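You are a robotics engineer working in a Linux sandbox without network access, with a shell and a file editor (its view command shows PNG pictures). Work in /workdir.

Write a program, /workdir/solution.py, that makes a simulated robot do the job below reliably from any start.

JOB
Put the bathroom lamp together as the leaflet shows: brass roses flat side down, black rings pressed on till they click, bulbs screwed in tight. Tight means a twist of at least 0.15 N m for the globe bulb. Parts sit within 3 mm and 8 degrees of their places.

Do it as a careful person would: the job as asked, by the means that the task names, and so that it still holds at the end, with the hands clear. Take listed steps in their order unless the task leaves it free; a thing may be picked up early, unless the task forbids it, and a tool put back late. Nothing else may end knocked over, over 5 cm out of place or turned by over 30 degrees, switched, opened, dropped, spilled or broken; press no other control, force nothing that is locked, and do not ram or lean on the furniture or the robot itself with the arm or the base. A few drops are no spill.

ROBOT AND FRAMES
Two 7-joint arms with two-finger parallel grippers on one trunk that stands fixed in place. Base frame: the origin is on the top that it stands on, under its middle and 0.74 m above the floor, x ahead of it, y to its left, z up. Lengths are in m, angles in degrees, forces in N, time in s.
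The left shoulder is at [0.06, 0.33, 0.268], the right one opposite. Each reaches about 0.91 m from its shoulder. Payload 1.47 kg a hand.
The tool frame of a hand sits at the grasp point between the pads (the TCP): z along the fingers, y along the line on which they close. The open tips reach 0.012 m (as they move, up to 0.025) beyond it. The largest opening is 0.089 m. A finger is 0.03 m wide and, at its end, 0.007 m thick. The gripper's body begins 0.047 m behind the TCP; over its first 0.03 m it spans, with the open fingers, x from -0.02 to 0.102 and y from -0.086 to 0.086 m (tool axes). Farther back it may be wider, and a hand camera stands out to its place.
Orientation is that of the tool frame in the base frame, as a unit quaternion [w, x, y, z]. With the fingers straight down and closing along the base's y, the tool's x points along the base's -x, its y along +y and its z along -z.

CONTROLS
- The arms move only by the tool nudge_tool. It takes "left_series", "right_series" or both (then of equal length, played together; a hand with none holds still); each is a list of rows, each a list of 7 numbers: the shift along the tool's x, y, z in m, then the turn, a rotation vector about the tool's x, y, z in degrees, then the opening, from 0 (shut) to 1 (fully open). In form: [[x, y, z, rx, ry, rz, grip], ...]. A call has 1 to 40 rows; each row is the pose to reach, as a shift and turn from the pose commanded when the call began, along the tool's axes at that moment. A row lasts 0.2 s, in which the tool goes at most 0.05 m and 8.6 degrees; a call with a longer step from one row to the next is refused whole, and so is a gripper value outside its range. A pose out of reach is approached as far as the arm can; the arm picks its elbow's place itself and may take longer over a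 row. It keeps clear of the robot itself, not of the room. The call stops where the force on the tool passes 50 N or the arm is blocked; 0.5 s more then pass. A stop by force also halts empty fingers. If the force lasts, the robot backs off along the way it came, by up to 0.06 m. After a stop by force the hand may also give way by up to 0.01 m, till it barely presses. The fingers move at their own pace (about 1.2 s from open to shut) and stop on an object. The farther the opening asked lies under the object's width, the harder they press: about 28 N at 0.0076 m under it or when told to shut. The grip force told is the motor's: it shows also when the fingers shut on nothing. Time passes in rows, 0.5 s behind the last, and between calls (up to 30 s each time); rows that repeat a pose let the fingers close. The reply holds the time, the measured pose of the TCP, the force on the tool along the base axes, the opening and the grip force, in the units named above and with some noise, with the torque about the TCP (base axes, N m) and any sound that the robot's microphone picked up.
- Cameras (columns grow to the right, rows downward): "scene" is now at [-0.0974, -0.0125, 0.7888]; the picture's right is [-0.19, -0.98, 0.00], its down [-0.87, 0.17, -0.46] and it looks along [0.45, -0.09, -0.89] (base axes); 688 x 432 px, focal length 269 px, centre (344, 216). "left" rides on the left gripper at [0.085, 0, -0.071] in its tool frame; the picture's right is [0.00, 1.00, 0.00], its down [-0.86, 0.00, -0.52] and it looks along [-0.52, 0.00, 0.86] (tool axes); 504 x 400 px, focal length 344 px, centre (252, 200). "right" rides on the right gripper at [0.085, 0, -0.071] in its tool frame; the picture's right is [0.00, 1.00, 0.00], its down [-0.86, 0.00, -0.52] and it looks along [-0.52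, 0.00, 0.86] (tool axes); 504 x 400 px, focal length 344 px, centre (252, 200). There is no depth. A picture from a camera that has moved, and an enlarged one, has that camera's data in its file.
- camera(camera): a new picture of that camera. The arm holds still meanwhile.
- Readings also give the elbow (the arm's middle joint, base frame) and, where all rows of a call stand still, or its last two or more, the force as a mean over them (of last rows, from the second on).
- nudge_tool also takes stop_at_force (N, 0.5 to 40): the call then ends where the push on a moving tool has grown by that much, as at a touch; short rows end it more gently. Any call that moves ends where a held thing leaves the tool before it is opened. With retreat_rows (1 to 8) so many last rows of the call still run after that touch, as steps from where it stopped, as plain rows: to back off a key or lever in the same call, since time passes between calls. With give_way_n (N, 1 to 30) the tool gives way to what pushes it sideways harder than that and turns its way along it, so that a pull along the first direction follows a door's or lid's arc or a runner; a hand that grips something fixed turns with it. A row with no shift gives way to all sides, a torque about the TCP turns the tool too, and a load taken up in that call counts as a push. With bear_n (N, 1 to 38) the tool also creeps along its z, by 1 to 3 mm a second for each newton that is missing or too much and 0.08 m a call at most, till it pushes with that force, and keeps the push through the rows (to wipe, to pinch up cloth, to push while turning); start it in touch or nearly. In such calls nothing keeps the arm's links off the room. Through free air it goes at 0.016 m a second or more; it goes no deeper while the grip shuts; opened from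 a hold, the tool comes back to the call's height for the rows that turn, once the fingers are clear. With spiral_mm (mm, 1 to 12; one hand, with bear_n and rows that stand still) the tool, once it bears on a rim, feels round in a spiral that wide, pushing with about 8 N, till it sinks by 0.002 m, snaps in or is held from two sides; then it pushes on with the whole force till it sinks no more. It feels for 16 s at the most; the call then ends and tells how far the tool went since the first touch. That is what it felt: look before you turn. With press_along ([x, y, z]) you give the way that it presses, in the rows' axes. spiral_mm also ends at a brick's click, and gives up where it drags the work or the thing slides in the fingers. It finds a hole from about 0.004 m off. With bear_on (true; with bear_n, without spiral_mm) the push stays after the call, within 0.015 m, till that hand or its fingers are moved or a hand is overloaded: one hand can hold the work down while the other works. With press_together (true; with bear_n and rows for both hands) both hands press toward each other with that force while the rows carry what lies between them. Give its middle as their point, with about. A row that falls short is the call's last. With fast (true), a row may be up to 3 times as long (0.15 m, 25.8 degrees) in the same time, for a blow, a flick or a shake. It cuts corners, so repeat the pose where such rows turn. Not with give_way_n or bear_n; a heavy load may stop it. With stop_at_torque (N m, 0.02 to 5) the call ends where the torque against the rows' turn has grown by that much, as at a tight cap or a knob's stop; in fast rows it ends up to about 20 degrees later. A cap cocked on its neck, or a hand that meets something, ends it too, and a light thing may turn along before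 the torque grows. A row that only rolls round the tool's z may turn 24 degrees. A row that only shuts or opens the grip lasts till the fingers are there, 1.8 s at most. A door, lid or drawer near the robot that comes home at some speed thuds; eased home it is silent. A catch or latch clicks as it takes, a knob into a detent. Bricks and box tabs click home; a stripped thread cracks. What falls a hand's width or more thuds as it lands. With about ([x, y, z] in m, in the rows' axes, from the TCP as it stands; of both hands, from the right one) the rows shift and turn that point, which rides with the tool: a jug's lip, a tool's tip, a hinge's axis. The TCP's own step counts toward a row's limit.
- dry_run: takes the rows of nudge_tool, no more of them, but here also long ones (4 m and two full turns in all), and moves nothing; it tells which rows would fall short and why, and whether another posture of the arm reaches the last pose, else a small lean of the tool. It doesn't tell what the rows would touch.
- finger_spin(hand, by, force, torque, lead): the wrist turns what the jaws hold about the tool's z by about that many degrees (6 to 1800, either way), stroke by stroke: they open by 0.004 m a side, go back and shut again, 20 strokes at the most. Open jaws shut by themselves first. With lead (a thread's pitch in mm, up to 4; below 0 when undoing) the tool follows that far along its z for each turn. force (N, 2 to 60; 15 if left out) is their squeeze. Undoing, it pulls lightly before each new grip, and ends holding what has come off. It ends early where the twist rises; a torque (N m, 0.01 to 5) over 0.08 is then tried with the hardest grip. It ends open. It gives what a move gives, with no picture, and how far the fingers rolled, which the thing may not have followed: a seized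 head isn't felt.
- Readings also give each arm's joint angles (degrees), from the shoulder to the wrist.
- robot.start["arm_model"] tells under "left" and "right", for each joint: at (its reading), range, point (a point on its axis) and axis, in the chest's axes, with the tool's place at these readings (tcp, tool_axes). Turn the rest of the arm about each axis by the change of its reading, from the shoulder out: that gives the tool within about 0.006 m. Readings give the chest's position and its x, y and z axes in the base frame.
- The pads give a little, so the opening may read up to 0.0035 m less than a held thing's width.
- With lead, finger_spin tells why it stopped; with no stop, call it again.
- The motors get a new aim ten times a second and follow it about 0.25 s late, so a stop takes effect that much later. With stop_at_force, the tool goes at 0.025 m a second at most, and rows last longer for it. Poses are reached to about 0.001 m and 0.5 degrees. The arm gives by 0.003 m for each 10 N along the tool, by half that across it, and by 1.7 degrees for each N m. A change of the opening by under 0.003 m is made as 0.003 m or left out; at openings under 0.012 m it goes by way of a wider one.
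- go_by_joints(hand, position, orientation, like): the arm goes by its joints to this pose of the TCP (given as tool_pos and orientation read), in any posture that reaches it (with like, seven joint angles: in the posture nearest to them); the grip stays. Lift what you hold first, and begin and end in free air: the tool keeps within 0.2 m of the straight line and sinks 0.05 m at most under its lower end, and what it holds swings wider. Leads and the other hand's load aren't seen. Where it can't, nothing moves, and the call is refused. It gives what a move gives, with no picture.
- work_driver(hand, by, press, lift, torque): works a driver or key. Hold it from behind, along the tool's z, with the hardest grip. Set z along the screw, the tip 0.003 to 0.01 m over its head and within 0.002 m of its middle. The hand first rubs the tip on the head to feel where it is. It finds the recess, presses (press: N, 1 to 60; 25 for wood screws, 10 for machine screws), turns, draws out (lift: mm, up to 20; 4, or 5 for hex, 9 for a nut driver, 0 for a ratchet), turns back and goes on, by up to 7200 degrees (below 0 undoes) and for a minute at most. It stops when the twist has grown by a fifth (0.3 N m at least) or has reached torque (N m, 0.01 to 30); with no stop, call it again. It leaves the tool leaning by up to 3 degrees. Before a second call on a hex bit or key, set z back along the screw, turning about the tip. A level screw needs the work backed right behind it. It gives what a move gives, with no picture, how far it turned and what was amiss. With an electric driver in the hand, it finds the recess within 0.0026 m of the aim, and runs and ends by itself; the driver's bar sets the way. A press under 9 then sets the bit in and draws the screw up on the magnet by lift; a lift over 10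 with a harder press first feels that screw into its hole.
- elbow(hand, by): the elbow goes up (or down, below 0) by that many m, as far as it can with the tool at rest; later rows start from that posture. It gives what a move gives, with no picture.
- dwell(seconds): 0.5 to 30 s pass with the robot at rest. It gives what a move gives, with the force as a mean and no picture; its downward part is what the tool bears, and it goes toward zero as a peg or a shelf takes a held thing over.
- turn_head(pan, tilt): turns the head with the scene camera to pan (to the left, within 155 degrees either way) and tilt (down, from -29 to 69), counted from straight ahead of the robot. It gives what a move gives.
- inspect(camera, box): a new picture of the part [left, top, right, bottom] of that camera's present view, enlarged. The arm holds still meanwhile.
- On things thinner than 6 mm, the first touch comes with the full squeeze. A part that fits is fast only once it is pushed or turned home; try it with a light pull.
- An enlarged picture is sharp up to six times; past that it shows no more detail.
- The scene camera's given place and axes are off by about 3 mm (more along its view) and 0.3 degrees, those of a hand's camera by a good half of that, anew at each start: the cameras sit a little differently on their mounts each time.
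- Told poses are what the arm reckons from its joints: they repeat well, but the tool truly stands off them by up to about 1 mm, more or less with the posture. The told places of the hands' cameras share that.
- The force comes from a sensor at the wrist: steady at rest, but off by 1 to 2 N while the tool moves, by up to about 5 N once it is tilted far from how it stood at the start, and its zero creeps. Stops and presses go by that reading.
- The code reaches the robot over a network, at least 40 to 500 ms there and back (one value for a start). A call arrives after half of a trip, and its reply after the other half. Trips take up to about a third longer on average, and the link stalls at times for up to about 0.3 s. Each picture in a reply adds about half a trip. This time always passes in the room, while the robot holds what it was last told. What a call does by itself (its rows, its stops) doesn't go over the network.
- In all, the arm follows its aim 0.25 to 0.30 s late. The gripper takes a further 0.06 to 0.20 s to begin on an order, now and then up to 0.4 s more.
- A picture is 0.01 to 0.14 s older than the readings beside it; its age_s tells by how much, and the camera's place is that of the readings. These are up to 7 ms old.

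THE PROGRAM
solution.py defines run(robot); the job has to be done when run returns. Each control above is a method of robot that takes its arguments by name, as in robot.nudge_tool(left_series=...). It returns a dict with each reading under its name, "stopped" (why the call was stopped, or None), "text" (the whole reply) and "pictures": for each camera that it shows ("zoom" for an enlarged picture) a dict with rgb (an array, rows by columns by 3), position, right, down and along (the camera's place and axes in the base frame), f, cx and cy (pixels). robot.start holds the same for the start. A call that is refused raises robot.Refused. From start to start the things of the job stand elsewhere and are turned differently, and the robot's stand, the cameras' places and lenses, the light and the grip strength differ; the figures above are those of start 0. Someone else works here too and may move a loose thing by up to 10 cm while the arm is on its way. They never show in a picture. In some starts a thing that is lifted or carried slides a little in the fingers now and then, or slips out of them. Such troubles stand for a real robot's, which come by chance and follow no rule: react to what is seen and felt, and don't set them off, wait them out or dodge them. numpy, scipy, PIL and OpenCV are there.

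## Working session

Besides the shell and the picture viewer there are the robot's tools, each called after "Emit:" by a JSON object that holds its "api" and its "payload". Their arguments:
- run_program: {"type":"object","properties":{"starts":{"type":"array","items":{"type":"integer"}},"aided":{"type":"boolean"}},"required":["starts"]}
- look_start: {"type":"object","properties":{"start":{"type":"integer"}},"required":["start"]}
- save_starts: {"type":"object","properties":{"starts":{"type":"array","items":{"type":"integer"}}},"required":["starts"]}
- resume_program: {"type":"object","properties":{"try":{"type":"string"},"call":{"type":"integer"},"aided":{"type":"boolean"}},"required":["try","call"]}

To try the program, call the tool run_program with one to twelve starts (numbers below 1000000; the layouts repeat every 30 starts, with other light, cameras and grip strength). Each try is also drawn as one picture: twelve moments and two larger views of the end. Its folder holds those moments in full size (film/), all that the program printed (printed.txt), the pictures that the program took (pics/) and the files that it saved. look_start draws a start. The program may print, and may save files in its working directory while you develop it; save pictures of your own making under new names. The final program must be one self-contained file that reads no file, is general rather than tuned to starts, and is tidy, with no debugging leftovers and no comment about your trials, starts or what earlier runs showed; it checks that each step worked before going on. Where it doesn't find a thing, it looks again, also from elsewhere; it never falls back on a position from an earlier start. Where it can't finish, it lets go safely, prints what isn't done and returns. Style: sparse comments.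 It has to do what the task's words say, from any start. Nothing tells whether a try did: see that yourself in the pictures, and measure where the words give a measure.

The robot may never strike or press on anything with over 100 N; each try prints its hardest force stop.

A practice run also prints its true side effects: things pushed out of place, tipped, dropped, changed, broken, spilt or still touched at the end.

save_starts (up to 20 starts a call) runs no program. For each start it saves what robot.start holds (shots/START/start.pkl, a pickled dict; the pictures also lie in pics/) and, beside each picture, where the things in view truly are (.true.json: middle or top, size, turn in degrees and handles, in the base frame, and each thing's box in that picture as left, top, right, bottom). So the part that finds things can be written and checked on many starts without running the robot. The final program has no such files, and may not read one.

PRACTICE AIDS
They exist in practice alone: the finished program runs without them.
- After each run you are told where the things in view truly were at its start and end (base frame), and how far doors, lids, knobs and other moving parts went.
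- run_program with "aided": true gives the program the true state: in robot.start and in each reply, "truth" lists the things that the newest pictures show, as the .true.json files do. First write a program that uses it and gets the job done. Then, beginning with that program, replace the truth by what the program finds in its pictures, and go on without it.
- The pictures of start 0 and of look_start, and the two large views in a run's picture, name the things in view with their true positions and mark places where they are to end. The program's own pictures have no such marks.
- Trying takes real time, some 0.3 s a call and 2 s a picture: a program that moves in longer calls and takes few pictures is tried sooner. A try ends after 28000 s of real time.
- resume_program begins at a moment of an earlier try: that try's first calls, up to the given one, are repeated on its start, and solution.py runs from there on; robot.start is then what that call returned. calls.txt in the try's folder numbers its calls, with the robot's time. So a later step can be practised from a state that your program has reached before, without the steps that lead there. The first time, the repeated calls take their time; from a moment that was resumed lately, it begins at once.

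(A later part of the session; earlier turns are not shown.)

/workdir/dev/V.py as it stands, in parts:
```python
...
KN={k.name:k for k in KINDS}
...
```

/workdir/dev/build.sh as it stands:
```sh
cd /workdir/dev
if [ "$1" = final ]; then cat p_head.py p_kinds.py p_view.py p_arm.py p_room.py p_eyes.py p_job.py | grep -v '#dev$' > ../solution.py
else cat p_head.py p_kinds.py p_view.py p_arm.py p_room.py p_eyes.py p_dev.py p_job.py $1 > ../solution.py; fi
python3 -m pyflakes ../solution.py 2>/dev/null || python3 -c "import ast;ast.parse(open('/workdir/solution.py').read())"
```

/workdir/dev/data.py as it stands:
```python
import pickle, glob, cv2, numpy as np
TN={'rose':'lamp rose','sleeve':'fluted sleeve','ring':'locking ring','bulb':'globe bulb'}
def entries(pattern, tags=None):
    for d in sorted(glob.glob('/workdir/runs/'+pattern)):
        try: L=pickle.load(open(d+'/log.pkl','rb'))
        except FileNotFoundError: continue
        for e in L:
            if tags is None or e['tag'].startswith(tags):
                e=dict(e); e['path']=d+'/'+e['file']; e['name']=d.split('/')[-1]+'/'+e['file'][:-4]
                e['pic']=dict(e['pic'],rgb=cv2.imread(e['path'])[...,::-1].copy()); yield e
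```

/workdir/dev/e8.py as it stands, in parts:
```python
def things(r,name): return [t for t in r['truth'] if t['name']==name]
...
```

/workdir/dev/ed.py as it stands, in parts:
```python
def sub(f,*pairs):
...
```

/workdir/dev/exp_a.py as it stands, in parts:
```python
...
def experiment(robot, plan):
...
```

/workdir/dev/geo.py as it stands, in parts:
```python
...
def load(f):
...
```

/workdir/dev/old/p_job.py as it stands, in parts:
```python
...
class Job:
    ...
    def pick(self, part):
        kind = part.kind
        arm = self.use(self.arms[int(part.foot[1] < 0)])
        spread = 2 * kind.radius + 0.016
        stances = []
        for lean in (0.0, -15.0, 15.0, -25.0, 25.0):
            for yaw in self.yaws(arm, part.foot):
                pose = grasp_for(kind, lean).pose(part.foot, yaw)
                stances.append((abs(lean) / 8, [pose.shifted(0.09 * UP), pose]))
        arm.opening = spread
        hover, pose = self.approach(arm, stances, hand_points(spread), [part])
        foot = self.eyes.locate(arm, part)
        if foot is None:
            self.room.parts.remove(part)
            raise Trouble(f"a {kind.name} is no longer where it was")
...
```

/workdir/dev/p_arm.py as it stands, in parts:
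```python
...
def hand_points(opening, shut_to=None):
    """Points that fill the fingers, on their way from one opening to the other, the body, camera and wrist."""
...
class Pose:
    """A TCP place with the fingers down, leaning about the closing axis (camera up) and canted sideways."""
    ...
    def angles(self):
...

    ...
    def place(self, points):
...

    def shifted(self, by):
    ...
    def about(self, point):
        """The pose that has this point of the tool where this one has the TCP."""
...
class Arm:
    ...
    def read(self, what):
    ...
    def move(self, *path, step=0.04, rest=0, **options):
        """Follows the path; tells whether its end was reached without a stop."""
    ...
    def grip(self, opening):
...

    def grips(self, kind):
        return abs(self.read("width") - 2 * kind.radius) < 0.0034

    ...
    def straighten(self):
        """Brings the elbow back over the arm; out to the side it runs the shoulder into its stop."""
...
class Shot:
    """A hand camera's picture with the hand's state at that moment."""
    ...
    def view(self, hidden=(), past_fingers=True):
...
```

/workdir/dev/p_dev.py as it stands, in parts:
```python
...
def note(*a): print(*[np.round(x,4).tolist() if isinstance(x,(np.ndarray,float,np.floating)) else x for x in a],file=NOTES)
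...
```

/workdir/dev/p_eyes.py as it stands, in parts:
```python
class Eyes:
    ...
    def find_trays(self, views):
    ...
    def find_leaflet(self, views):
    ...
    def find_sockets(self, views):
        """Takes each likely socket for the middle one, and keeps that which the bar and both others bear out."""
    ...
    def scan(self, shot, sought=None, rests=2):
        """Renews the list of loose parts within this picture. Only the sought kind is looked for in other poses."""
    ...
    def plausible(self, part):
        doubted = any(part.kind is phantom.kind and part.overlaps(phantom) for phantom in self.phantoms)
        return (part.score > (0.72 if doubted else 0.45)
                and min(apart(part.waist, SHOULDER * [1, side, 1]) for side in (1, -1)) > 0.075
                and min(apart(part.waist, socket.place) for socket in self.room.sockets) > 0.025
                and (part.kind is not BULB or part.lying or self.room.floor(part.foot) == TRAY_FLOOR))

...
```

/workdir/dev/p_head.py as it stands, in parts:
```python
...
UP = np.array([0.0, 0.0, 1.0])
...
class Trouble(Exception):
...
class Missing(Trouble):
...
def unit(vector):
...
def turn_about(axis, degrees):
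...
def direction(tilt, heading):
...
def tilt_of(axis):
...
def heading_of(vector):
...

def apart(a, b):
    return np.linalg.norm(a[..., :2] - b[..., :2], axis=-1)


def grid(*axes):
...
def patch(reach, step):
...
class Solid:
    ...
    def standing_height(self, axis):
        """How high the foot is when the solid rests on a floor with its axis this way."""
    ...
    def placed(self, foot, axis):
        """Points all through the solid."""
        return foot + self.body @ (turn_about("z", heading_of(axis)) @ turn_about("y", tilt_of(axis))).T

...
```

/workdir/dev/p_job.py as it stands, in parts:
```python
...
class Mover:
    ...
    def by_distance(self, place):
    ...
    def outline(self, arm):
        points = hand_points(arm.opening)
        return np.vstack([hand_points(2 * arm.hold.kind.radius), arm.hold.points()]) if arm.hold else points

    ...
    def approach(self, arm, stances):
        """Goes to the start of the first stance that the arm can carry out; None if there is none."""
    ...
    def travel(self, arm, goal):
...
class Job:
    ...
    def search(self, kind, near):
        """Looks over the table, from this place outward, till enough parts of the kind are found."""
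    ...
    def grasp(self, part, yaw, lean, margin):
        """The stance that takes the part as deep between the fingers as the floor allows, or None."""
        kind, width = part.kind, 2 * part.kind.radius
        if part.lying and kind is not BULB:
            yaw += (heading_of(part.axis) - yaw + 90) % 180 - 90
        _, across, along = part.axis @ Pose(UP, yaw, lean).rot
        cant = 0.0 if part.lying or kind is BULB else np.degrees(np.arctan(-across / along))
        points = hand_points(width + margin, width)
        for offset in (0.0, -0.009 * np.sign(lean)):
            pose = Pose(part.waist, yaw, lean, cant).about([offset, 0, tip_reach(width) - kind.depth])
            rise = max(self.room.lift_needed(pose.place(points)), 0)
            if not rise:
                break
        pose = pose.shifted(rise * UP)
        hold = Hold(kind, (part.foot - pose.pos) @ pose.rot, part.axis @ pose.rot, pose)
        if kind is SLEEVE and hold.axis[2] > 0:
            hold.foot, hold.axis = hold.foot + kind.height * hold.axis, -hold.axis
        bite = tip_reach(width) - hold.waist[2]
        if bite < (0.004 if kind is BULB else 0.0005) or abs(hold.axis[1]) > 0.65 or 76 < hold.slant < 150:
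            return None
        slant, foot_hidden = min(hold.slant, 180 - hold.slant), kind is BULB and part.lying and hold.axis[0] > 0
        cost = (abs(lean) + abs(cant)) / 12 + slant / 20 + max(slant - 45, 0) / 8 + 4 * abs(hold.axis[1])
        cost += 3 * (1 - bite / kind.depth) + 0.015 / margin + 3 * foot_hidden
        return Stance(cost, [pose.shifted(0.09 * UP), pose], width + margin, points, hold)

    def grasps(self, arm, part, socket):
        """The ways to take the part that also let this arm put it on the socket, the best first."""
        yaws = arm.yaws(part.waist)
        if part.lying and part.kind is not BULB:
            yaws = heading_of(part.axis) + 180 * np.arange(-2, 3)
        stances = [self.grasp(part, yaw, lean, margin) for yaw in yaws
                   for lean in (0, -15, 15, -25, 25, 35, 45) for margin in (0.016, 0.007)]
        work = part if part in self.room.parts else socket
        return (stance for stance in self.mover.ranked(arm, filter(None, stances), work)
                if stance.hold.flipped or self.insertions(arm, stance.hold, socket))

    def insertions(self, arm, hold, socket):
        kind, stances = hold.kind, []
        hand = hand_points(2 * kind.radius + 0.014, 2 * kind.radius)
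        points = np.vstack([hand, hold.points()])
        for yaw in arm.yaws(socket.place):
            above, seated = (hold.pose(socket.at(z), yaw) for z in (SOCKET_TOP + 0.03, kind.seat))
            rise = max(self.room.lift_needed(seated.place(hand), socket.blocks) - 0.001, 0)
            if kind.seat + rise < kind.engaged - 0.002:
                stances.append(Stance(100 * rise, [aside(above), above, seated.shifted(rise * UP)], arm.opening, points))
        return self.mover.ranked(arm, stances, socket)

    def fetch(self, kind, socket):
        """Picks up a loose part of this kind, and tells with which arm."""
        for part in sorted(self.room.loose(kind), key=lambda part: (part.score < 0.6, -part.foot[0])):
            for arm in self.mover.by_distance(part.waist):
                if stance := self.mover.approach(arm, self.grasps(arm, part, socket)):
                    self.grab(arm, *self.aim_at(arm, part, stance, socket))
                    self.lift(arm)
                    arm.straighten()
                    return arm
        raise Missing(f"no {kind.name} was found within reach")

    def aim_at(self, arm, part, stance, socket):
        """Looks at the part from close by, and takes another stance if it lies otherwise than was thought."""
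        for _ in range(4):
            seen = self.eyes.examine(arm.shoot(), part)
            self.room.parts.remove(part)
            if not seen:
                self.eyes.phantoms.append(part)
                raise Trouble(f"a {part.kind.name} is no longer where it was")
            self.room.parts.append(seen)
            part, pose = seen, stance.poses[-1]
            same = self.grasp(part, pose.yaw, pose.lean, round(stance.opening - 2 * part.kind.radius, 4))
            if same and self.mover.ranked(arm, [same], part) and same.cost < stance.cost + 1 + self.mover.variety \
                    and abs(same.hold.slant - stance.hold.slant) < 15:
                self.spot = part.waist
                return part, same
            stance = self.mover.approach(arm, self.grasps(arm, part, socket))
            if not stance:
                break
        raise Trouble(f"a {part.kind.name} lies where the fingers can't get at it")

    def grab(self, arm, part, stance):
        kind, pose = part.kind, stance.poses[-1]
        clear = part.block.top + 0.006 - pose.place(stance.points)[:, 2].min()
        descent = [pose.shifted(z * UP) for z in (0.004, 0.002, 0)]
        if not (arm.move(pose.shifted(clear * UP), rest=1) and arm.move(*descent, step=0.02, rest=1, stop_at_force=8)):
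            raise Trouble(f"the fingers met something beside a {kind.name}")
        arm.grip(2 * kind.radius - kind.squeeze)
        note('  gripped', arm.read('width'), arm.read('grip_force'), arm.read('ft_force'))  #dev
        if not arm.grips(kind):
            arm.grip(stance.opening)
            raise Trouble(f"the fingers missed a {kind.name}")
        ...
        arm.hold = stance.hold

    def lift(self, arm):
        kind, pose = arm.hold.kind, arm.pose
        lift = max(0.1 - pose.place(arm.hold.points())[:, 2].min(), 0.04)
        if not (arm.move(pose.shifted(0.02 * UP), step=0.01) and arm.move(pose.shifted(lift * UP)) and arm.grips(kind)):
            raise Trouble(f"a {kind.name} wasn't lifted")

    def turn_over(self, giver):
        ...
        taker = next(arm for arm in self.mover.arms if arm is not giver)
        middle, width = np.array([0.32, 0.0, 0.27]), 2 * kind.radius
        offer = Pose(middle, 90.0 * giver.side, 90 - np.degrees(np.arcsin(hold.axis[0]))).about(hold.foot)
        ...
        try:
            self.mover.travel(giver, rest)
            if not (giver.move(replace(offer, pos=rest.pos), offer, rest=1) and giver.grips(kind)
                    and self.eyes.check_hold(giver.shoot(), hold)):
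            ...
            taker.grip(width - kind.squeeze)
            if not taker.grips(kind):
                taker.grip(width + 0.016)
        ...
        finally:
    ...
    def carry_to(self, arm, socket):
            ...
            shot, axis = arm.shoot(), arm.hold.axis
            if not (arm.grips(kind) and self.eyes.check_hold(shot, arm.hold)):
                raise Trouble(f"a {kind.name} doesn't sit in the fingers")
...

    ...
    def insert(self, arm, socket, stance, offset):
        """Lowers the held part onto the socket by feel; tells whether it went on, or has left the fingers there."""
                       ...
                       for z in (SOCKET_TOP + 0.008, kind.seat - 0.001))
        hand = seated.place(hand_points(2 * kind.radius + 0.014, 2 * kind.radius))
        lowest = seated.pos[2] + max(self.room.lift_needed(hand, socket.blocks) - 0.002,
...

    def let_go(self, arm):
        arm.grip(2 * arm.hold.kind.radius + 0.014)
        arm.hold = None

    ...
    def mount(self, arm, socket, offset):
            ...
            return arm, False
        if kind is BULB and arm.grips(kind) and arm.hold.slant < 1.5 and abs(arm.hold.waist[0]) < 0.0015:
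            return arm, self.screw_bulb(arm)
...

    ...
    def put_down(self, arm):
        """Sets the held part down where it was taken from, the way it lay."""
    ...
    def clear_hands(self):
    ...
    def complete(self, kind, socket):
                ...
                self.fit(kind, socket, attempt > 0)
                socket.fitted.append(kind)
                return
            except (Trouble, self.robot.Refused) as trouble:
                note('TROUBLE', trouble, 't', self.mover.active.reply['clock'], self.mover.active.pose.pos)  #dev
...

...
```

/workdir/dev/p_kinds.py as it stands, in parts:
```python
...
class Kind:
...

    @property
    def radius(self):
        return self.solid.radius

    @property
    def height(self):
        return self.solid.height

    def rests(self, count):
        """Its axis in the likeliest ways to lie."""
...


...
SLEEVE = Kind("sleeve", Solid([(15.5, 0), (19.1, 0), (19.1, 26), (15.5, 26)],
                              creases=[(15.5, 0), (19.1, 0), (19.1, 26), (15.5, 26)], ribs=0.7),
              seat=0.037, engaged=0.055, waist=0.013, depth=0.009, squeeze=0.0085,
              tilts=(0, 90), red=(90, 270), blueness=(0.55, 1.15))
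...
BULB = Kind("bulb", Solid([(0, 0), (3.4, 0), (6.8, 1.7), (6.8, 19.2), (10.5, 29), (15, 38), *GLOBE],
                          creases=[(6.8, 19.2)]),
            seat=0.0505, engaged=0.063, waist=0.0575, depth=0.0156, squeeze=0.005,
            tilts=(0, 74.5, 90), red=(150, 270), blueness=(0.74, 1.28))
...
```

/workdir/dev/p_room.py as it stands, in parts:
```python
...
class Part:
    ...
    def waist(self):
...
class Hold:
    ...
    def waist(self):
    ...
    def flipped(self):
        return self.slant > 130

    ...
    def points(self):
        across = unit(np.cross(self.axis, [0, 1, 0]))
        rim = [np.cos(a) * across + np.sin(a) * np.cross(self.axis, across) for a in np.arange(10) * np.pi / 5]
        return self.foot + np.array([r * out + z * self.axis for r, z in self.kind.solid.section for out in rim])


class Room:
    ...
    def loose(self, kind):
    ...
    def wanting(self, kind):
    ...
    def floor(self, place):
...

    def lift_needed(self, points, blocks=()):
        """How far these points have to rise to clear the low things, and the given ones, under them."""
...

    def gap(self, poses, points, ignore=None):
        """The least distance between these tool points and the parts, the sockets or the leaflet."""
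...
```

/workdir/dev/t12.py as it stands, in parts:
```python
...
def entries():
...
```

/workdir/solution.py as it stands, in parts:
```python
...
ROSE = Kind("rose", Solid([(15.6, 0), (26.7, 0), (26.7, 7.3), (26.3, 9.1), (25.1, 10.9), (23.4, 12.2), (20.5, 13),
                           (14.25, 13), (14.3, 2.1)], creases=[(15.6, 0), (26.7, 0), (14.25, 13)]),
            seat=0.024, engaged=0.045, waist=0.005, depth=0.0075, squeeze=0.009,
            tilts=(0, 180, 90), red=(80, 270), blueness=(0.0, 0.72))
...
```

View /workdir/dev/o.png

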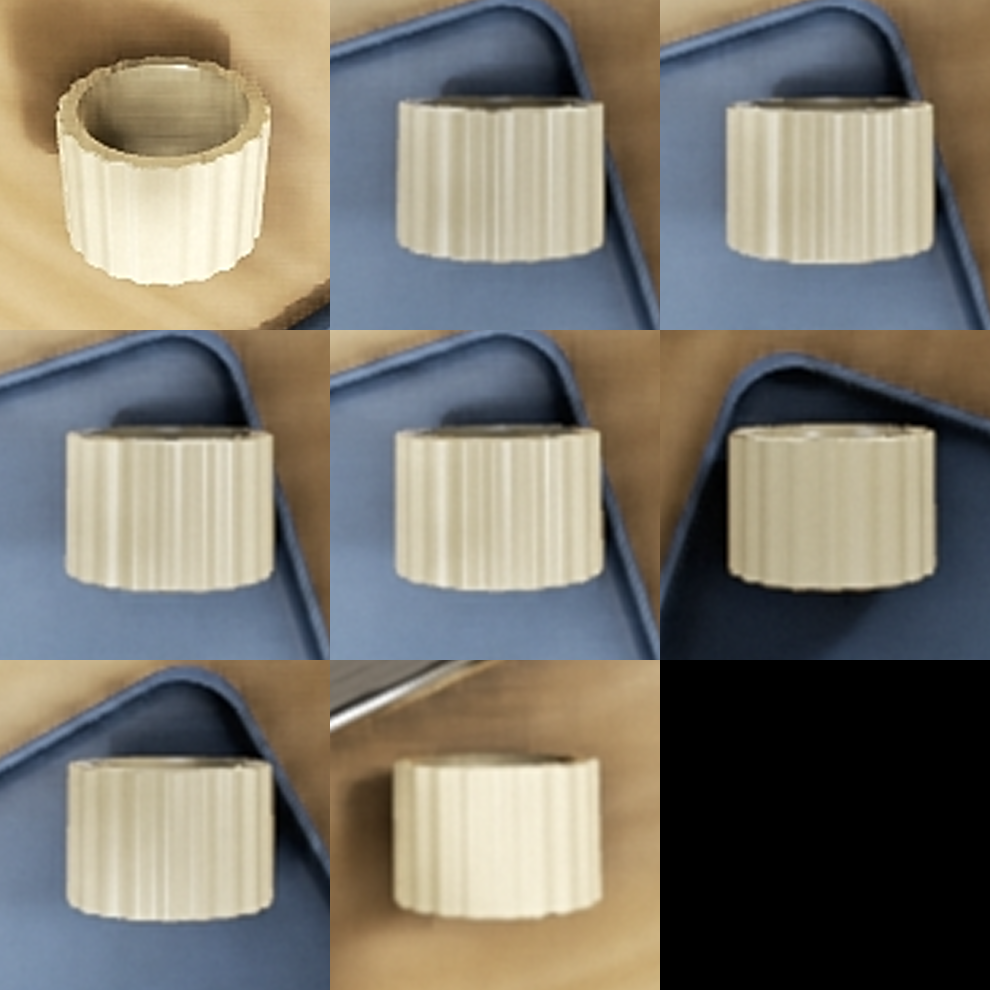

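```bash
cd /workdir/runs; grep -n "" 028_start14/out.txt | sed -n '/SLEEVE/,$p' | cut -c1-260 | head -70
```

```text
59:SLEEVE [0.3471, -0.1245, 0.024] t 156.1
60: stance left cost 0.9546 angles [139.0, 0.0, 0.0] turn 135 wrist 0.295 open 0.0542 via 0 z 0.123 t 157.8
61:  [d018 aim_at]
62:  tipped 0.8074 1.0498 [0.0004, -0.0006, 0.001]
63:  examine [0.81, 0.46, 0.4, 0.42] [0.4293, 0.3542, 0.005] [0.0, 0.0, 1.0] ERR [1.3, -0.8, -0.0] tilt 0/0
64:  gripped 0.0388 23.3 [0.0, 0.2, 0.8]
65: stance left cost 0.1554 angles [77.0, -0.0, -0.0] turn 135 wrist 0.4636 open 0.0297 via 0 z 0.128 t 170.9
66:DROPPED at [0.3592, -0.0708, 0.128]
67:TROUBLE the left arm was stopped on its way t 175.7 [0.3592, -0.0708, 0.128]
68: stance left cost 0.0125 angles [77.0, 0.0, 0.0] turn 135 wrist 0.4666 open 0.0888 via 0 z 0.14 t 178.1
69:  [d019 look_at]
70:  on socket 0.0 [-0.0014, 0.0015, -0.0044] ERR [-31.3, -155.9, 26.6] tilt 0/90
71: stance left cost 0.2875 angles [17.0, 0.0, 0.0] turn 75 wrist 0.4666 open 0.0888 via 0 z 0.14 t 180.8
72:  [d020 look_at]
73:  on socket 0.0 [-0.0009, -0.0005, -0.0012] ERR [-30.8, -157.9, 29.8] tilt 0/90
74: stance right cost 0.1143 angles [-104.0, 20.0, 0.0] turn 140 wrist 0.3728 open 0.0888 via 0 z 0.3542 t 45.7
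75:  [d021 look_down_on]
76:scan rose  | sleeve 0.91@0.342,0.358 0.87@0.253,0.360 0.78@0.376,0.032/90 | ring 0.82@0.407,-0.285 0.81@0.231,-0.285 0.79@0.319,-0.285 | bulb 0.93@0.232,-0.370 0.66@0.408,-0.370 0.63@0.320,-0.370
77: stance left cost 0.9516 angles [141.0, 0.0, 0.0] turn 135 wrist 0.2073 open 0.0542 via 0 z 0.123 t 191.1
78:  [d022 aim_at]
79:  tipped 0.7617 1.3533 [0.0001, -0.0007, 0.0011]
80:  examine [0.74, 0.41, 0.47, 0.37] [0.3413, 0.357, 0.005] [0.0, 0.0, 1.0] ERR [1.3, -1.0, -0.0] tilt 0/0
81:  gripped 0.0384 27.3 [0.1, 0.2, 0.4]
82: stance left cost 0.1598 angles [77.0, -0.0, -0.0] turn 135 wrist 0.4636 open 0.0297 via 0 z 0.128 t 226.0
83:  [d023 carry_to]
84:  hold 0.5844 [-0.0, -0.0007, -0.001] free 0.623 [-0.0008, -0.0007, -0.0005] 0.6523 ERR [0.4, -2.0, 0.6] tilt 0/0
85:  socket 0.8625 [-0.0001, 0.0, 0.0] ERR [1.0, -1.5]
86:  inserted 0.0011 [0.2, 0.5, 3.9]
87:  [d024 look_at]
88:  on socket 0.6961 [-0.0001, 0.0, 0.0001] ERR [0.9, -1.4, 0.1] tilt 0/0
89:SLEEVE [0.326, -0.0166, 0.024] t 240.1
90: stance left cost 3.0945 angles [134.0, -15.0, 0.0] turn 124 wrist 0.1612 open 0.0542 via 0 z 0.1249 t 241.8
91:  [d025 aim_at]
92:  tipped 0.7765 0.3462 [0.0004, -0.0005, 0.001]
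93:  examine [0.77, 0.51, 0.48, 0.51] [0.2534, 0.3591, 0.005] [0.0, 0.0, 1.0] ERR [1.4, -0.9, -0.0] tilt 0/0
94:  gripped 0.0388 23.3 [0.1, 0.2, 0.5]
95: stance left cost 0.2182 angles [73.0, -15.0, -0.0] turn 124 wrist 0.4015 open 0.0297 via 0 z 0.1299 t 255.9
96:DROPPED at [0.344, 0.0404, 0.1299]
97:TROUBLE the left arm was stopped on its way t 261.6 [0.344, 0.0404, 0.1299]
98: stance left cost 0.0125 angles [73.0, 0.0, 0.0] turn 125 wrist 0.3674 open 0.0888 via 0 z 0.14 t 264.1
99:  [d026 look_at]
100:  on socket 0.0 [0.0001, -0.0066, 0.0012] ERR [-50.9, -56.2, 32.2] tilt 0/90
101: stance left cost 0.2875 angles [133.0, 0.0, 0.0] turn 185 wrist 0.3674 open 0.0888 via 0 z 0.14 t 266.8
102:  [d027 look_at]
103:  on socket 0.0 [0.0019, -0.0032, 0.0029] ERR [-49.1, -52.8, 33.9] tilt 0/90
104: stance left cost 0.1075 angles [99.0, 20.0, 0.0] turn 140 wrist 0.3783 open 0.0888 via 0 z 0.3542 t 270.8
105:  [d028 look_down_on]
106:scan rose  | sleeve 0.86@0.378,0.032/90 0.59@0.452,0.131/90 | ring 0.82@0.407,-0.285 0.81@0.231,-0.285 0.79@0.319,-0.285 | bulb 0.93@0.232,-0.370 0.66@0.408,-0.370 0.63@0.320,-0.370
107:TROUBLE no sleeve was found within reach t 274.9 [0.3349, 0.0952, 0.3542]
108: stance left cost 0.5305 angles [175.0, 20.0, 0.0] turn 221 wrist 0.3552 open 0.0888 via 0 z 0.3542 t 274.9
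109:  [d029 look_down_on]
110:scan rose  | sleeve 0.89@0.377,0.030/90 0.72@0.451,0.129/90 0.48@0.321,0.122/90 | ring 0.82@0.407,-0.285 0.81@0.231,-0.285 0.79@0.319,-0.285 | bulb 0.93@0.232,-0.370 0.66@0.408,-0.370 0.63@0.320,-0.370
111:TROUBLE no sleeve was found within reach t 290.7 [0.2796, 0.1006, 0.3542]
112:SLEEVE [0.3055, 0.0912, 0.024] t 290.7
113:TROUBLE no sleeve was found within reach t 290.7 [0.2796, 0.1006, 0.3542]
114: stance left cost 0.6246 angles [111.0, 0.0, 0.0] turn 155 wrist 0.2752 open 0.0888 via 0 z 0.14 t 303.3
115:  [d030 look_at]
116:  on socket 0.0 [0.0036, -0.003, -0.0022] ERR [-67.9, 55.2, 28.8] tilt 0/90
117: stance left cost 0.8541 angles [251.0, 0.0, 0.0] turn 295 wrist 0.2752 open 0.0888 via 0 z 0.14 t 307.4
118:  [d031 look_at]
119:  on socket 0.0 [0.0, 0.0022, -0.0017] ERR [-71.4, 60.3, 29.3] tilt 0/90
120: stance left cost 0.4853 angles [149.0, 20.0, 0.0] turn 198 wrist 0.3161 open 0.0888 via 0 z 0.3542 t 313.6
121:  [d032 look_down_on]
122:scan rose  | sleeve 0.83@0.378,0.031/90 0.72@0.451,0.129/90 0.48@0.321,0.122/90 | ring 0.82@0.407,-0.285 0.81@0.231,-0.285 0.79@0.319,-0.285 | bulb 0.93@0.232,-0.370 0.66@0.408,-0.370 0.63@0.320,-0.370
123:TROUBLE no sleeve was found within reach t 319.4 [0.232, 0.1294, 0.3542]
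124:RING [0.347, -0.1244, 0.024] t 319.4
125: stance right cost 1.3395 angles [-118.0, 0.0, 0.0] turn 125 wrist 0.2743 open 0.056 via 0 z 0.1199 t 212.9
126:  [d033 aim_at]
127:  tipped 0.9303 2.2502 [0.0007, 0.0015, 0.0045]
128:  examine [0.89, 0.0] [0.4084, -0.284, 0.005] [0.0, 0.0, 1.0] ERR [0.4, 1.0, 0.2] tilt 0/0
```

```bash
cd /workdir/runs; for d in 00[2-9]_* 01[0-8]_* 022_* 023_* 024_* 025_*; do [ -f $d/out.txt ] && { r=$(grep -E "^TROUBLE" $d/out.txt | cut -c1-110 | head -3 | tr '\n' ';'); [ -n "$r" ] && echo "$d $r"; }; done; grep -B7 -A12 -m1 "TROUBLE" 025_start2/out.txt | cut -c1-200 | head -5; ls 025_start2 | head -30 | tr '\n' ' '
```

```text
018_start18 TROUBLE a rose slipped out of the fingers t 54.6 [0.271, 0.3503, 0.1236] ["left joints allow a turn about the ;TROUBLE the fingers missed a rose t 121.3 [0.182, 0.35, 0.1219] ["left joints allow a turn about the tool's z ;TROUBLE stuck t 226.7 [0.2485, 0.0705, 0.0957] ["left joints allow a turn about the tool's z of: [130.0, -260.;
018_start22 TROUBLE the fingers missed a rose t 50.5 [0.272, 0.28, 0.1188] ["left joints allow a turn about the tool's z o;
018_start29 TROUBLE a rose slipped out of the fingers t 52.1 [0.287, 0.3786, 0.1234] ["left joints allow a turn about the ;TROUBLE no rose is in sight t 100.5 [0.243, 0.138, 0.13] ["left joints allow a turn about the tool's z of: [17;TROUBLE no rose is in sight t 121.7 [0.3456, 0.0, 0.3542] ["left joints allow a turn about the tool's z of: [3;
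018_start3 TROUBLE a rose slipped out of the fingers t 29.8 [0.3671, 0.1819, 0.1237] ["left joints allow a turn about the;TROUBLE cannot get over the socket t 331.9 [0.2367, -0.2324, 0.1168] ["right hand out of reach, approached as ;
023_start6 TROUBLE the fingers missed a sleeve t 166.7 [0.3583, 0.2357, 0.0331];
024_start0 TROUBLE the left arm was stopped on its way t 87.8 [0.3238, 0.103, 0.1226];TROUBLE the fingers missed a ring t 357.1 [0.2742, -0.3159, 0.0299];
024_start5 TROUBLE the left arm was stopped on its way t 88.6 [0.3411, 0.214, 0.123];TROUBLE a rose lies where the fingers can't get at it t 126.9 [0.3568, 0.239, 0.1241];
025_start4 TROUBLE the fingers met something beside a rose t 155.3 [0.1961, 0.2138, 0.039];
calls.txt d000_survey.png d001_survey.png d002_survey.png d003_calibrate.png d004_calibrate.png d005_calibrate.png d006_calibrate.png d007_calibrate.png d008_calibrate.png d009_aim_at.png d010_carry_to.png d011_carry_to.png d012_look_at.png d013_aim_at.png d014_carry_to.png d015_look_at.png d016_aim_at.png d017_carry_to.png d018_look_at.png d019_aim_at.png d020_carry_to.png d021_look_at.png d022_aim_at.png d023_carry_to.png d024_look_at.png d025_aim_at.png d026_carry_to.png d027_look_at.png d028_aim_at.png 
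```

```bash
cd /workdir/dev; cat > /tmp/e.py <<'EOF'
import sys; sys.path.insert(0,'/workdir/dev')
from ed import sub
sub('p_eyes.py','''        return (part.score > (0.72 if doubted else 0.45)
''','''        return (part.score > (0.72 if doubted else 0.58 if part.lying and part.kind is SLEEVE else 0.45)
''')
sub('p_room.py','''    def lift_needed(self''','''    def free_place(self, side):
        """The flat place on this side that lies farthest from all things."""
        places = grid(np.arange(0.28, 0.39, 0.02), side * np.arange(0.2, 0.41, 0.02), [0.0])
        places += np.outer([self.floor(place) for place in places], UP)
        flat = [place for place in places if self.lift_needed(place + patch(0.03, 0.004)) < 0.002]
        return max(flat or places, key=lambda place: self.gap([Pose(place, 0.0)], -0.02 * UP[None]))

    def lift_needed(self''')
sub('p_job.py','''        if bite < (0.004 if kind is BULB else 0.0005) or abs(hold.axis[1]) > 0.65 or 76 < hold.slant < 150:
''','''        if bite < (0.004 if kind is BULB else 0.0005):
''',
'''        """The ways to take the part that also let this arm put it on the socket, the best first."""
''','''        """The ways to take the part, the best first; with a socket, only those that lead onto it."""
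''',
'''                if stance.hold.flipped or self.insertions(arm, stance.hold, socket))
''','''                if not socket or stance.hold.flipped or self.insertions(arm, stance.hold, socket))
''',
'''        kind, stances = hold.kind, []
        hand = hand_points''','''        kind, stances = hold.kind, []
        if hold.slant > 76 or abs(hold.axis[1]) > 0.65:
            return []
        hand = hand_points''',
'''        """Picks up a loose part of this kind, and tells with which arm."""
        for part in sorted(self.room.loose(kind), key=lambda part: (part.score < 0.6, -part.foot[0])):
            for arm in self.mover.by_distance(part.waist):
                if stance := self.mover.approach(arm, self.grasps(arm, part, socket)):
                    self.grab(arm, *self.aim_at(arm, part, stance, socket))
                    self.lift(arm)
                    arm.straighten()
                    return arm
        raise Missing(f"no {kind.name} was found within reach")
''','''        """Picks up a loose part of this kind, and tells with which arm."""
        parts = sorted(self.room.loose(kind), key=lambda part: (part.score < 0.6, -part.foot[0]))
        if arm := self.pick_up(parts, socket):
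            return arm
        if arm := self.pick_up(parts, None):
            height = kind.solid.standing_height(axis := arm.hold.taken.rot @ arm.hold.axis) + kind.waist * axis[2]
            self.spot = self.room.free_place(arm.side) + height * UP
            self.put_down(arm)
            raise Trouble(f"a {kind.name} had to be moved to where it can be taken properly")
        raise Missing(f"no {kind.name} was found within reach")

    def pick_up(self, parts, socket):
        for part in parts:
            for arm in self.mover.by_distance(part.waist):
                if stance := self.mover.approach(arm, self.grasps(arm, part, socket)):
                    self.grab(arm, *self.aim_at(arm, part, stance, socket))
                    self.lift(arm)
                    arm.straighten()
                    return arm
        return None
''',
'''                socket.fitted.append(kind)
''','''                socket.fitted.append(kind)
                self.room.parts = [part for part in self.room.parts if self.room.wanting(part.kind)]
''')
sub('p_room.py','return self.slant > 130','return self.slant > 140')
EOF
python3 /tmp/e.py; cat ed.py; sed -n 1,40p t14.py
```

```text
def sub(f,*pairs):
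    s=open(f).read()
    for a,b in zip(pairs[::2],pairs[1::2]):
        assert s.count(a)==1,(f,s.count(a),a[:70])
        s=s.replace(a,b)
    open(f,'w').write(s)
from V import *
import os,glob,pickle
class A: pass
def shot(e):
    a=A(); a.mount_error=e.get('delta',np.zeros(3)); return Shot(a,e['pic'],e['pos'],e['rot'],e['width'])
for d in sorted(glob.glob('../runs/02[2-4]_*')):
    L=list(entries(d.split('/')[-1]))
    S=[e for e in L if e['tag']=='survey']; dl={e['arm']:e['delta'] for e in L}
    for e in S: e['delta']=dl[e['arm']]
    room=Room(); eyes=Eyes(room); import builtins
    import V; V.note=lambda *a:None; V.dev_report=lambda r:""; V.dev_error=lambda p:""
    views=[shot(e).view() for e in S]
    ok=eyes.find_leaflet(views),eyes.find_sockets(views),eyes.find_trays(views)
    truth={ (t['name'],tuple(t['centre'])):t for e in S for t in e['truth']}.values()
    terr=[min(apart(tr.centre,np.array(t['centre'])) for t in truth if 'tray' in t['name']) for tr in room.trays]
    for e in S: eyes.scan(shot(e))
    print(d[8:],all(ok),np.round(np.array(terr)*1000,1),report(room,list(truth)))
```

```bash
cd /workdir/dev; cat > /tmp/e.py <<'EOF'
import sys; sys.path.insert(0,'/workdir/dev')
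from ed import sub
sub('p_room.py','return self.slant > 140','return self.slant > 130')
sub('p_job.py','''        if bite < (0.004 if kind is BULB else 0.0005):
''','''        if bite < (0.004 if kind is BULB else 0.0005) or abs(hold.axis[1]) > 0.65:
''',
'''if not socket or stance.hold.flipped or self''','''if not socket or stance.hold.slant > 150 or self''',
'''        if hold.slant > 76 or abs(hold.axis[1]) > 0.65:
            return []
        hand = hand_points''','''        hand = hand_points''',
'''            if kind.seat + rise < kind.engaged - 0.002:''','''            if kind.seat + rise < kind.engaged - 0.002 and hold.slant < 76:''',
'''        if arm := self.pick_up(parts, None):
            height = kind.solid.standing_height(axis := arm.hold.taken.rot @ arm.hold.axis) + kind.waist * axis[2]
            self.spot = self.room.free_place(arm.side) + height * UP
''','''        if arm := self.pick_up(sorted(parts, key=lambda part: apart(part.waist, socket.place)), None):
            self.spot = self.room.free_place(arm.side) + (self.spot[2] - self.room.floor(self.spot)) * UP
''')
EOF
python3 /tmp/e.py; cat > exp_4.py <<'EOF'


# Sets the first sleeve down lying against the far side of the bar, to exercise the relocation.
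_fetch = Job.fetch; ONCE = [1]
def fetch(self, kind, socket):
    arm = _fetch(self, kind, socket)
    if kind is SLEEVE and ONCE:
        ONCE.pop()
        self.mover.travel(arm, Pose(np.array([0.30, 0.2, 0.2]), 180.0))
        bar = self.room.bar; out = direction(90, bar.heading); out = np.cross(UP, out); out *= np.sign(out[0])
        p = self.room.sockets[1].place + 0.055 * direction(90, bar.heading) * np.sign(direction(90, bar.heading)[1]) + 0.062 * out
        pose = Pose(np.array([*p[:2], 0.055]), 180 + heading_of(out), -70.0).about(arm.hold.waist)
        note('placing', arm.move(pose.shifted(0.12 * UP), pose), arm.pose.pos)
        self.let_go(arm); arm.move(arm.pose.shifted(0.1 * UP)); arm.move(Pose(arm.pose.pos + 0.03 * UP, arm.pose.yaw))
        raise Trouble('provoked')
    return arm
Job.fetch = fetch
EOF
cat exp_a.py | head -40; cat exp_3.py
```

```text
def provoke(job, kind, socket, spot, mode):
    room = job.room
    arm = job.fetch(kind, socket)
    h = arm.hold
    if mode == 'flip':
        h.foot, h.axis = h.foot + kind.height * h.axis, -h.axis
        real = job.eyes.check_hold; job.eyes.check_hold = lambda *a: True
        try: arm = job.turn_over(arm)
        finally: job.eyes.check_hold = real
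        job.spot = np.array([*spot, room.floor(np.array([*spot, 0])) + kind.waist])
        job.put_down(arm)
    else:
        lean, z = mode
        place = np.array([*spot, z])
        st = [Stance(0, [Pose(place + 0.08 * UP, yaw, lean), Pose(place, yaw, lean)], arm.opening, job.mover.outline(arm)) for yaw in arm.yaws(place)]
        st = job.mover.approach(arm, job.mover.ranked(arm, st))
        arm.move(st.poses[-1], rest=2); job.let_go(arm)
    job.clear_hands()


def experiment(robot, plan):
    job = Job(robot); JOB.append(job); job.survey()
    room = job.room; socket = room.sockets[1]
    homes = [p.waist for p in room.parts]
    for kind, spot, mode in plan:
        room.__dict__.pop('loose', None); job.__dict__.pop('enough', None)
        note(kind.name.upper(), 'PROVOKE', mode)
        if mode:
            try: provoke(job, kind, socket, spot, mode)
            except (Trouble, robot.Refused) as t: note('TROUBLE in provoke', t); break
            room.loose = lambda k: [p for p in room.parts if p.kind is k and (p.axis[2] < .9 or all(apart(p.waist, h) > .01 for h in homes))]
            job.enough = lambda k: bool(room.loose(k))
            note(kind.name.upper(), 'RECOVER', job.mover.active.reply['clock'])
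        job.complete(kind, socket)
        if job.faults: break
    job.withdraw()
    note('END', job.faults, job.mover.active.reply['clock'])


def run(robot):
    experiment(robot, [(ROSE, None, None), (SLEEVE, (0.25, 0.14), (85, 0.055)), (RING, None, None), (BULB, (0.25, -0.16), (40, 0.08))])
```

```bash
cd /workdir/dev; grep -E "^(leaflet|trays|sockets)" ../runs/028_start14/out.txt | cut -c1-250; cat > t22.py <<'EOF'
import V, pickle, types
from V import *
exec(open('p_job.py').read(), V.__dict__); from V import *
st=pickle.load(open('/workdir/shots/14/start.pkl','rb'))
job=Job(types.SimpleNamespace(start=st)); room=job.room
E=list(entries('028_start14')); e=E[28]
S=[x for x in E if x['tag']=='survey']
for x in S: x['delta']=e['delta']*0
shots=[Shot(types.SimpleNamespace(mount_error=x['delta']),x['pic'],x['pos'],x['rot'],x['width']) for x in S]
views=[s.view() for s in shots]; V.dev_report=lambda r:''
job.eyes.find_leaflet(views); job.eyes.find_sockets(views); job.eyes.find_trays(views)
for s,(p,f) in zip(room.sockets,e['sockets']): s.place=p; s.fitted=[KN[k] for k in f]
job.eyes.scan(Shot(types.SimpleNamespace(mount_error=e['delta']),e['pic'],e['pos'],e['rot'],e['width']),SLEEVE)
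for part in room.loose(SLEEVE):
    print(part.waist.round(3),part.axis.round(2),part.score)
    for arm in job.mover.arms:
        for sock in (room.sockets[1],None):
            g=list(job.grasps(arm,part,sock)); print(' ',arm.name,bool(sock),len(g),[(s.poses[-1].angles.round().tolist(),round(s.cost,1)) for s in g[:3]])
print(room.free_place(1),room.free_place(-1))
EOF
python3 t22.py
```

```text
leaflet 1.2063 [0.472, -0.02, 0.0] 0
sockets [5.05, 5.05, 3.12, 3.1, 2.99] 0.9067 [0.3472, -0.1236, 0.024] 0.8366 [0.3257, -0.0158, 0.024] 0.8722 [0.3046, 0.0915, 0.024]
trays [(array([0.342, 0.313]), array([0.095, 0.14 ]), 88), (array([ 0.323, -0.326]), array([0.095, 0.14 ]), 90)]
leaflet 1.2063 [0.472, -0.02, 0.0] 0
sockets [5.05, 5.05, 3.12, 3.1, 2.99] 0.9067 [0.3472, -0.1236, 0.024] 0.8366 [0.3257, -0.0158, 0.024] 0.8722 [0.3046, 0.0915, 0.024]
scan 
[0.378 0.032 0.019] [0.1 1.  0. ] 0.8792858251293478
  left True 0 []
  left False 0 []
  right True 0 []
  right False 0 []
[0.28  0.3   0.005] [ 0.28  -0.32   0.005]
```

```bash
cd /workdir/dev; cat > /tmp/e.py <<'EOF'
import sys; sys.path.insert(0,'/workdir/dev')
from ed import sub
sub('p_head.py','''def apart(a, b):''','''def frame_along(axis):
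    return turn_about("z", heading_of(axis)) @ turn_about("y", tilt_of(axis))


def apart(a, b):''',
'''self.body @ (turn_about("z", heading_of(axis)) @ turn_about("y", tilt_of(axis))).T''','''self.body @ frame_along(axis).T''')
sub('p_room.py','''        across = unit(np.cross(self.axis, [0, 1, 0]))
        rim = [np.cos(a) * across + np.sin(a) * np.cross(self.axis, across) for a in np.arange(10) * np.pi / 5]
        return self.foot + np.array([r * out + z * self.axis for r, z in self.kind.solid.section for out in rim])
''','''        rims = [(r * np.cos(a), r * np.sin(a), z) for r, z in self.kind.solid.section for a in np.arange(12) * np.pi / 6]
        return self.foot + np.array(rims) @ frame_along(self.axis).T
''',
'''    @property
    def slant(self):''','''    @property
    def width(self):
        return self.kind.width_across(self.axis[1])

    @property
    def slant(self):''')
sub('p_kinds.py','''    def rests(self, count):''','''    def width_across(self, cosine):
        """Its width between the fingers, given how nearly its axis lies along the line on which they close."""
        return self.height if abs(cosine) > 0.9 and self is not BULB else 2 * self.radius

    def rests(self, count):''')
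sub('p_arm.py','''    def grips(self, kind):
        return abs(self.read("width") - 2 * kind.radius) < 0.0034''','''    def grips(self, hold):
        return abs(self.read("width") - hold.width) < 0.0034''')
sub('p_job.py','''hand_points(2 * arm.hold.kind.radius), arm''','''hand_points(arm.hold.width), arm''',
'''        kind, width = part.kind, 2 * part.kind.radius
        if part.lying and kind is not BULB:
            yaw += (heading_of(part.axis) - yaw + 90) % 180 - 90
        _, across, along = part.axis @ Pose(UP, yaw, lean).rot
''','''        kind = part.kind
        if part.lying and kind is not BULB:
            yaw += (heading_of(part.axis) - yaw + 45) % 90 - 45
        _, across, along = part.axis @ Pose(UP, yaw, lean).rot
        width = kind.width_across(across)
''',
'''        if bite < (0.004 if kind is BULB else 0.0005) or abs(hold.axis[1]) > 0.65:
            return None
''','''        least_bite = 0.004 if kind is BULB else -0.008 if width == kind.height else 0.0005
        if bite < least_bite or kind is BULB and abs(hold.axis[1]) > 0.65:
            return None
''',
'''yaws = heading_of(part.axis) + 180 * np.arange(-2, 3)''','''yaws = heading_of(part.axis) + 90 * np.arange(-4, 5)''',
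'''round(stance.opening - 2 * part.kind.radius, 4)''','''round(stance.opening - stance.hold.width, 4)''',
'''        arm.grip(2 * kind.radius - kind.squeeze)
''','''        arm.grip(stance.hold.width - kind.squeeze)
''',
'''        if not arm.grips(kind):
            arm.grip(stance.opening)''','''        if not arm.grips(stance.hold):
            arm.grip(stance.opening)''',
'''        kind, pose = arm.hold.kind, arm.pose
        lift = max(0.1 - pose.place(arm.hold.points())[:, 2].min(), 0.04)
        if not (arm.move(pose.shifted(0.02 * UP), step=0.01) and arm.move(pose.shifted(lift * UP)) and arm.grips(kind)):
            raise Trouble(f"a {kind.name} wasn't lifted")''','''        hold, pose = arm.hold, arm.pose
        lift = max(0.1 - pose.place(hold.points())[:, 2].min(), 0.04)
        if not (arm.move(pose.shifted(0.02 * UP), step=0.01) and arm.move(pose.shifted(lift * UP)) and arm.grips(hold)):
            raise Trouble(f"a {hold.kind.name} wasn't lifted")''',
'''np.array([0.32, 0.0, 0.27]), 2 * kind.radius''','''np.array([0.32, 0.0, 0.27]), hold.width''',
'''giver.grips(kind)''','''giver.grips(hold)''','''taker.grips(kind)''','''taker.grips(hold)''',
'''if not (arm.grips(kind) and self.eyes''','''if not (arm.grips(arm.hold) and self.eyes''',
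'''arm.grip(2 * arm.hold.kind.radius + 0.014)''','''arm.grip(arm.hold.width + 0.014)''',
'''        hand = hand_points(2 * kind.radius + 0.014, 2 * kind.radius)
''','''        hand = hand_points(hold.width + 0.014, hold.width)
''',
'''hand_points(2 * kind.radius + 0.014, 2 * kind.radius))''','''hand_points(hold.width + 0.014, hold.width))''',
'''if kind is BULB and arm.grips(kind) and''','''if kind is BULB and arm.grips(arm.hold) and''')
EOF
python3 /tmp/e.py; grep -n "grips(\|2 \* .*radius" p_*.py | grep -v truth | cut -c1-170; python3 t22.py | tail -7
```

```text
p_arm.py:161:    def grips(self, hold):
p_job.py:289:        if not arm.grips(stance.hold):
p_job.py:298:        if not (arm.move(pose.shifted(0.02 * UP), step=0.01) and arm.move(pose.shifted(lift * UP)) and arm.grips(hold)):
p_job.py:312:            if not (giver.move(replace(offer, pos=rest.pos), offer, rest=1) and giver.grips(hold)
p_job.py:323:            if not taker.grips(hold):
p_job.py:347:            if not (arm.grips(arm.hold) and self.eyes.check_hold(shot, arm.hold)):
p_job.py:451:        place = socket.at(part.foot[2] + BULB.waist - BULB.depth + tip_reach(2 * BULB.radius))
p_job.py:478:        if kind is BULB and arm.grips(arm.hold) and arm.hold.slant < 1.5 and abs(arm.hold.waist[0]) < 0.0015:
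p_kinds.py:34:        return self.height if abs(cosine) > 0.9 and self is not BULB else 2 * self.radius
p_room.py:48:                     radius * abs(self.axis[2]), (height / 2 * level, radius * level), heading_of(self.axis))
scan 
[0.378 0.032 0.019] [0.1 1.  0. ] 0.8792858251293478
  left True 0 []
  left False 20 [([-6.0, -15.0, 0.0], np.float64(17.0)), ([174.0, 15.0, 0.0], np.float64(17.4)), ([-6.0, -15.0, 0.0], np.float64(18.2))]
  right True 0 []
  right False 20 [([-6.0, -15.0, 0.0], np.float64(17.0)), ([-186.0, 15.0, 0.0], np.float64(17.5)), ([-6.0, -15.0, 0.0], np.float64(18.2))]
[0.28  0.3   0.005] [ 0.28  -0.32   0.005]
```

```bash
cd /workdir/dev; cat > exp_4.py <<'EOF'


_grasp, _put, _complete = Job.grasp, Job.put_down, Job.complete
ENDWISE = [True]
def grasp(self, part, *a):
    s = _grasp(self, part, *a)
    return None if s and part.kind is SLEEVE and part.lying and ENDWISE and s.hold.width > 0.03 else s
def put(self, arm):
    ENDWISE.clear(); _put(self, arm); note('put down at', self.spot, arm.pose.pos, arm.pose.angles)
Job.grasp, Job.put_down = grasp, put
def run(robot):
    experiment(robot, [(ROSE, None, None), (SLEEVE, (0.25, 0.14), (85, 0.055))])
EOF
cat exp_a.py exp_4.py > exp_1.py; sh build.sh exp_1.py; grep -n "experiment" ../solution.py
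```

```text
1538:def experiment(robot, plan):
1566:    experiment(robot, [(ROSE, None, None), (SLEEVE, (0.25, 0.14), (85, 0.055))])
```

Emit:
{"api": "run_program", "payload": {"starts": [17], "aided": true}}

```text
start 17: the program ran to its end; ended at 103 s after 78 calls; force stops 0; side effects: none; picture: runs/029_start17/film.png
truly, at the start (base frame, m): lamp bar middle [0.39, -0.04, 0.035], turned -81.0 degrees; lamp rose middle [0.293, 0.285, 0.012], turned -93.0 degrees; fluted sleeve middle [0.297, 0.37, 0.018], turned -93.0 degrees; lamp rose middle [0.381, 0.281, 0.012], turned -93.0 degrees; fluted sleeve middle [0.385, 0.366, 0.018], turned -93.0 degrees; lamp rose middle [0.469, 0.277, 0.012], turned -93.0 degrees; fluted sleeve middle [0.473, 0.362, 0.018], turned -93.0 degrees; locking ring middle [0.309, -0.318, 0.01], turned -89.0 degrees; globe bulb middle [0.311, -0.403, 0.045], turned -89.0 degrees; locking ring middle [0.397, -0.316, 0.01], turned -89.0 degrees; globe bulb middle [0.399, -0.401, 0.045], turned -89.0 degrees; locking ring middle [0.485, -0.314, 0.01], turned -89.0 degrees; globe bulb middle [0.487, -0.399, 0.045], turned -89.0 degrees; bathroom lamp leaflet middle [0.61, -0.02, 0.133], turned -92.0 degrees; blue bulb tray middle [0.398, -0.361, 0.011], turned -89.0 degrees; blue sleeve tray middle [0.383, 0.321, 0.006], turned -93.0 degrees
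truly, at the end (base frame, m): lamp bar middle [0.39, -0.04, 0.035], turned -81.0 degrees; lamp rose middle [0.293, 0.285, 0.012], turned -93.0 degrees; fluted sleeve middle [0.297, 0.37, 0.018], turned -93.0 degrees; lamp rose middle [0.381, 0.281, 0.012], turned -93.0 degrees; fluted sleeve middle [0.385, 0.366, 0.018], turned -93.0 degrees; lamp rose middle [0.391, -0.04, 0.031], turned 136.0 degrees; fluted sleeve middle [0.424, 0.317, 0.018], turned -92.0 degrees; locking ring middle [0.309, -0.318, 0.01], turned -89.0 degrees; globe bulb middle [0.311, -0.403, 0.045], turned -89.0 degrees; locking ring middle [0.397, -0.316, 0.01], turned -89.0 degrees; globe bulb middle [0.399, -0.401, 0.045], turned -89.0 degrees; locking ring middle [0.485, -0.314, 0.01], turned -89.0 degrees; globe bulb middle [0.487, -0.399, 0.045], turned -89.0 degrees; blue bulb tray middle [0.398, -0.361, 0.011], turned -89.0 degrees; blue sleeve tray middle [0.383, 0.321, 0.006], turned -93.0 degrees
```

```bash
cd /workdir/runs/029_start17; sed -n '/^ROSE/,$p' out.txt | cut -c1-230
```

```text
ROSE PROVOKE None
 stance left cost 2.6977 angles [218.0, 0.0, -0.0] turn 225 wrist 0.334 open 0.0694 via 0 z 0.118 t 58.7
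  [d009 aim_at]
  tipped 0.9321 0.451 [0.0003, 0.0002, 0.0008]
  examine [0.93, 0.74] [0.4678, 0.2764, 0.005] [0.0, 0.0, 1.0] ERR [-1.2, -0.6, -0.5] tilt 0/0
  gripped 0.0536 27.8 [0.0, 0.2, -0.3]
 stance left cost 0.3279 angles [87.0, -0.0, -0.0] turn 135 wrist 0.4203 open 0.0444 via 0 z 0.123 t 70.9
  [d010 carry_to]
  hold 0.681 [0.0, 0.0004, 0.0005] free 0.8273 [0.0015, 0.0005, -0.0007] 0.0 ERR [-0.7, -0.6, 0.4] tilt 0/0
  socket 0.6797 [-0.0001, -0.0001, 0.0] ERR [-0.5, -0.0]
  inserted 0.0019 [0.0, 0.2, -0.2]
  [d011 look_at]
  on socket 0.8823 [0.0003, -0.0003, 0.0013] ERR [-1.2, -0.4, 0.8] tilt 0/0
SLEEVE PROVOKE (85, 0.055)
 stance left cost 1.057 angles [90.0, 0.0, 0.0] turn 85 wrist 0.3365 open 0.0542 via 0 z 0.123 t 85.7
  [d012 aim_at]
  tipped 0.8504 0.5466 [-0.0001, -0.0002, 0.0]
  examine [0.82, 0.48, 0.49, 0.48] [0.4717, 0.3614, 0.005] [0.0, 0.0, 1.0] ERR [-1.3, -0.6, -0.0] tilt 0/0
  gripped 0.0296 0.1 [-0.2, 0.0, 0.1]
TROUBLE in provoke the fingers missed a sleeve
END [] 102.7
```

```bash
cd /workdir/dev; python3 - <<'EOF'
from ed import sub
sub('exp_a.py','''    arm = job.fetch(kind, socket)
''','''    try: arm = job.fetch(kind, socket)
    except Trouble:
        job.clear_hands(); job.search(kind, job.mover.active.pose.pos); arm = job.fetch(kind, socket)
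''','''            room.loose = lambda''','''            homes += [p.waist for p in room.parts]
            room.loose = lambda''')
EOF
cat exp_a.py exp_4.py > exp_1.py; sh build.sh exp_1.py
```

```text
(no output)
```

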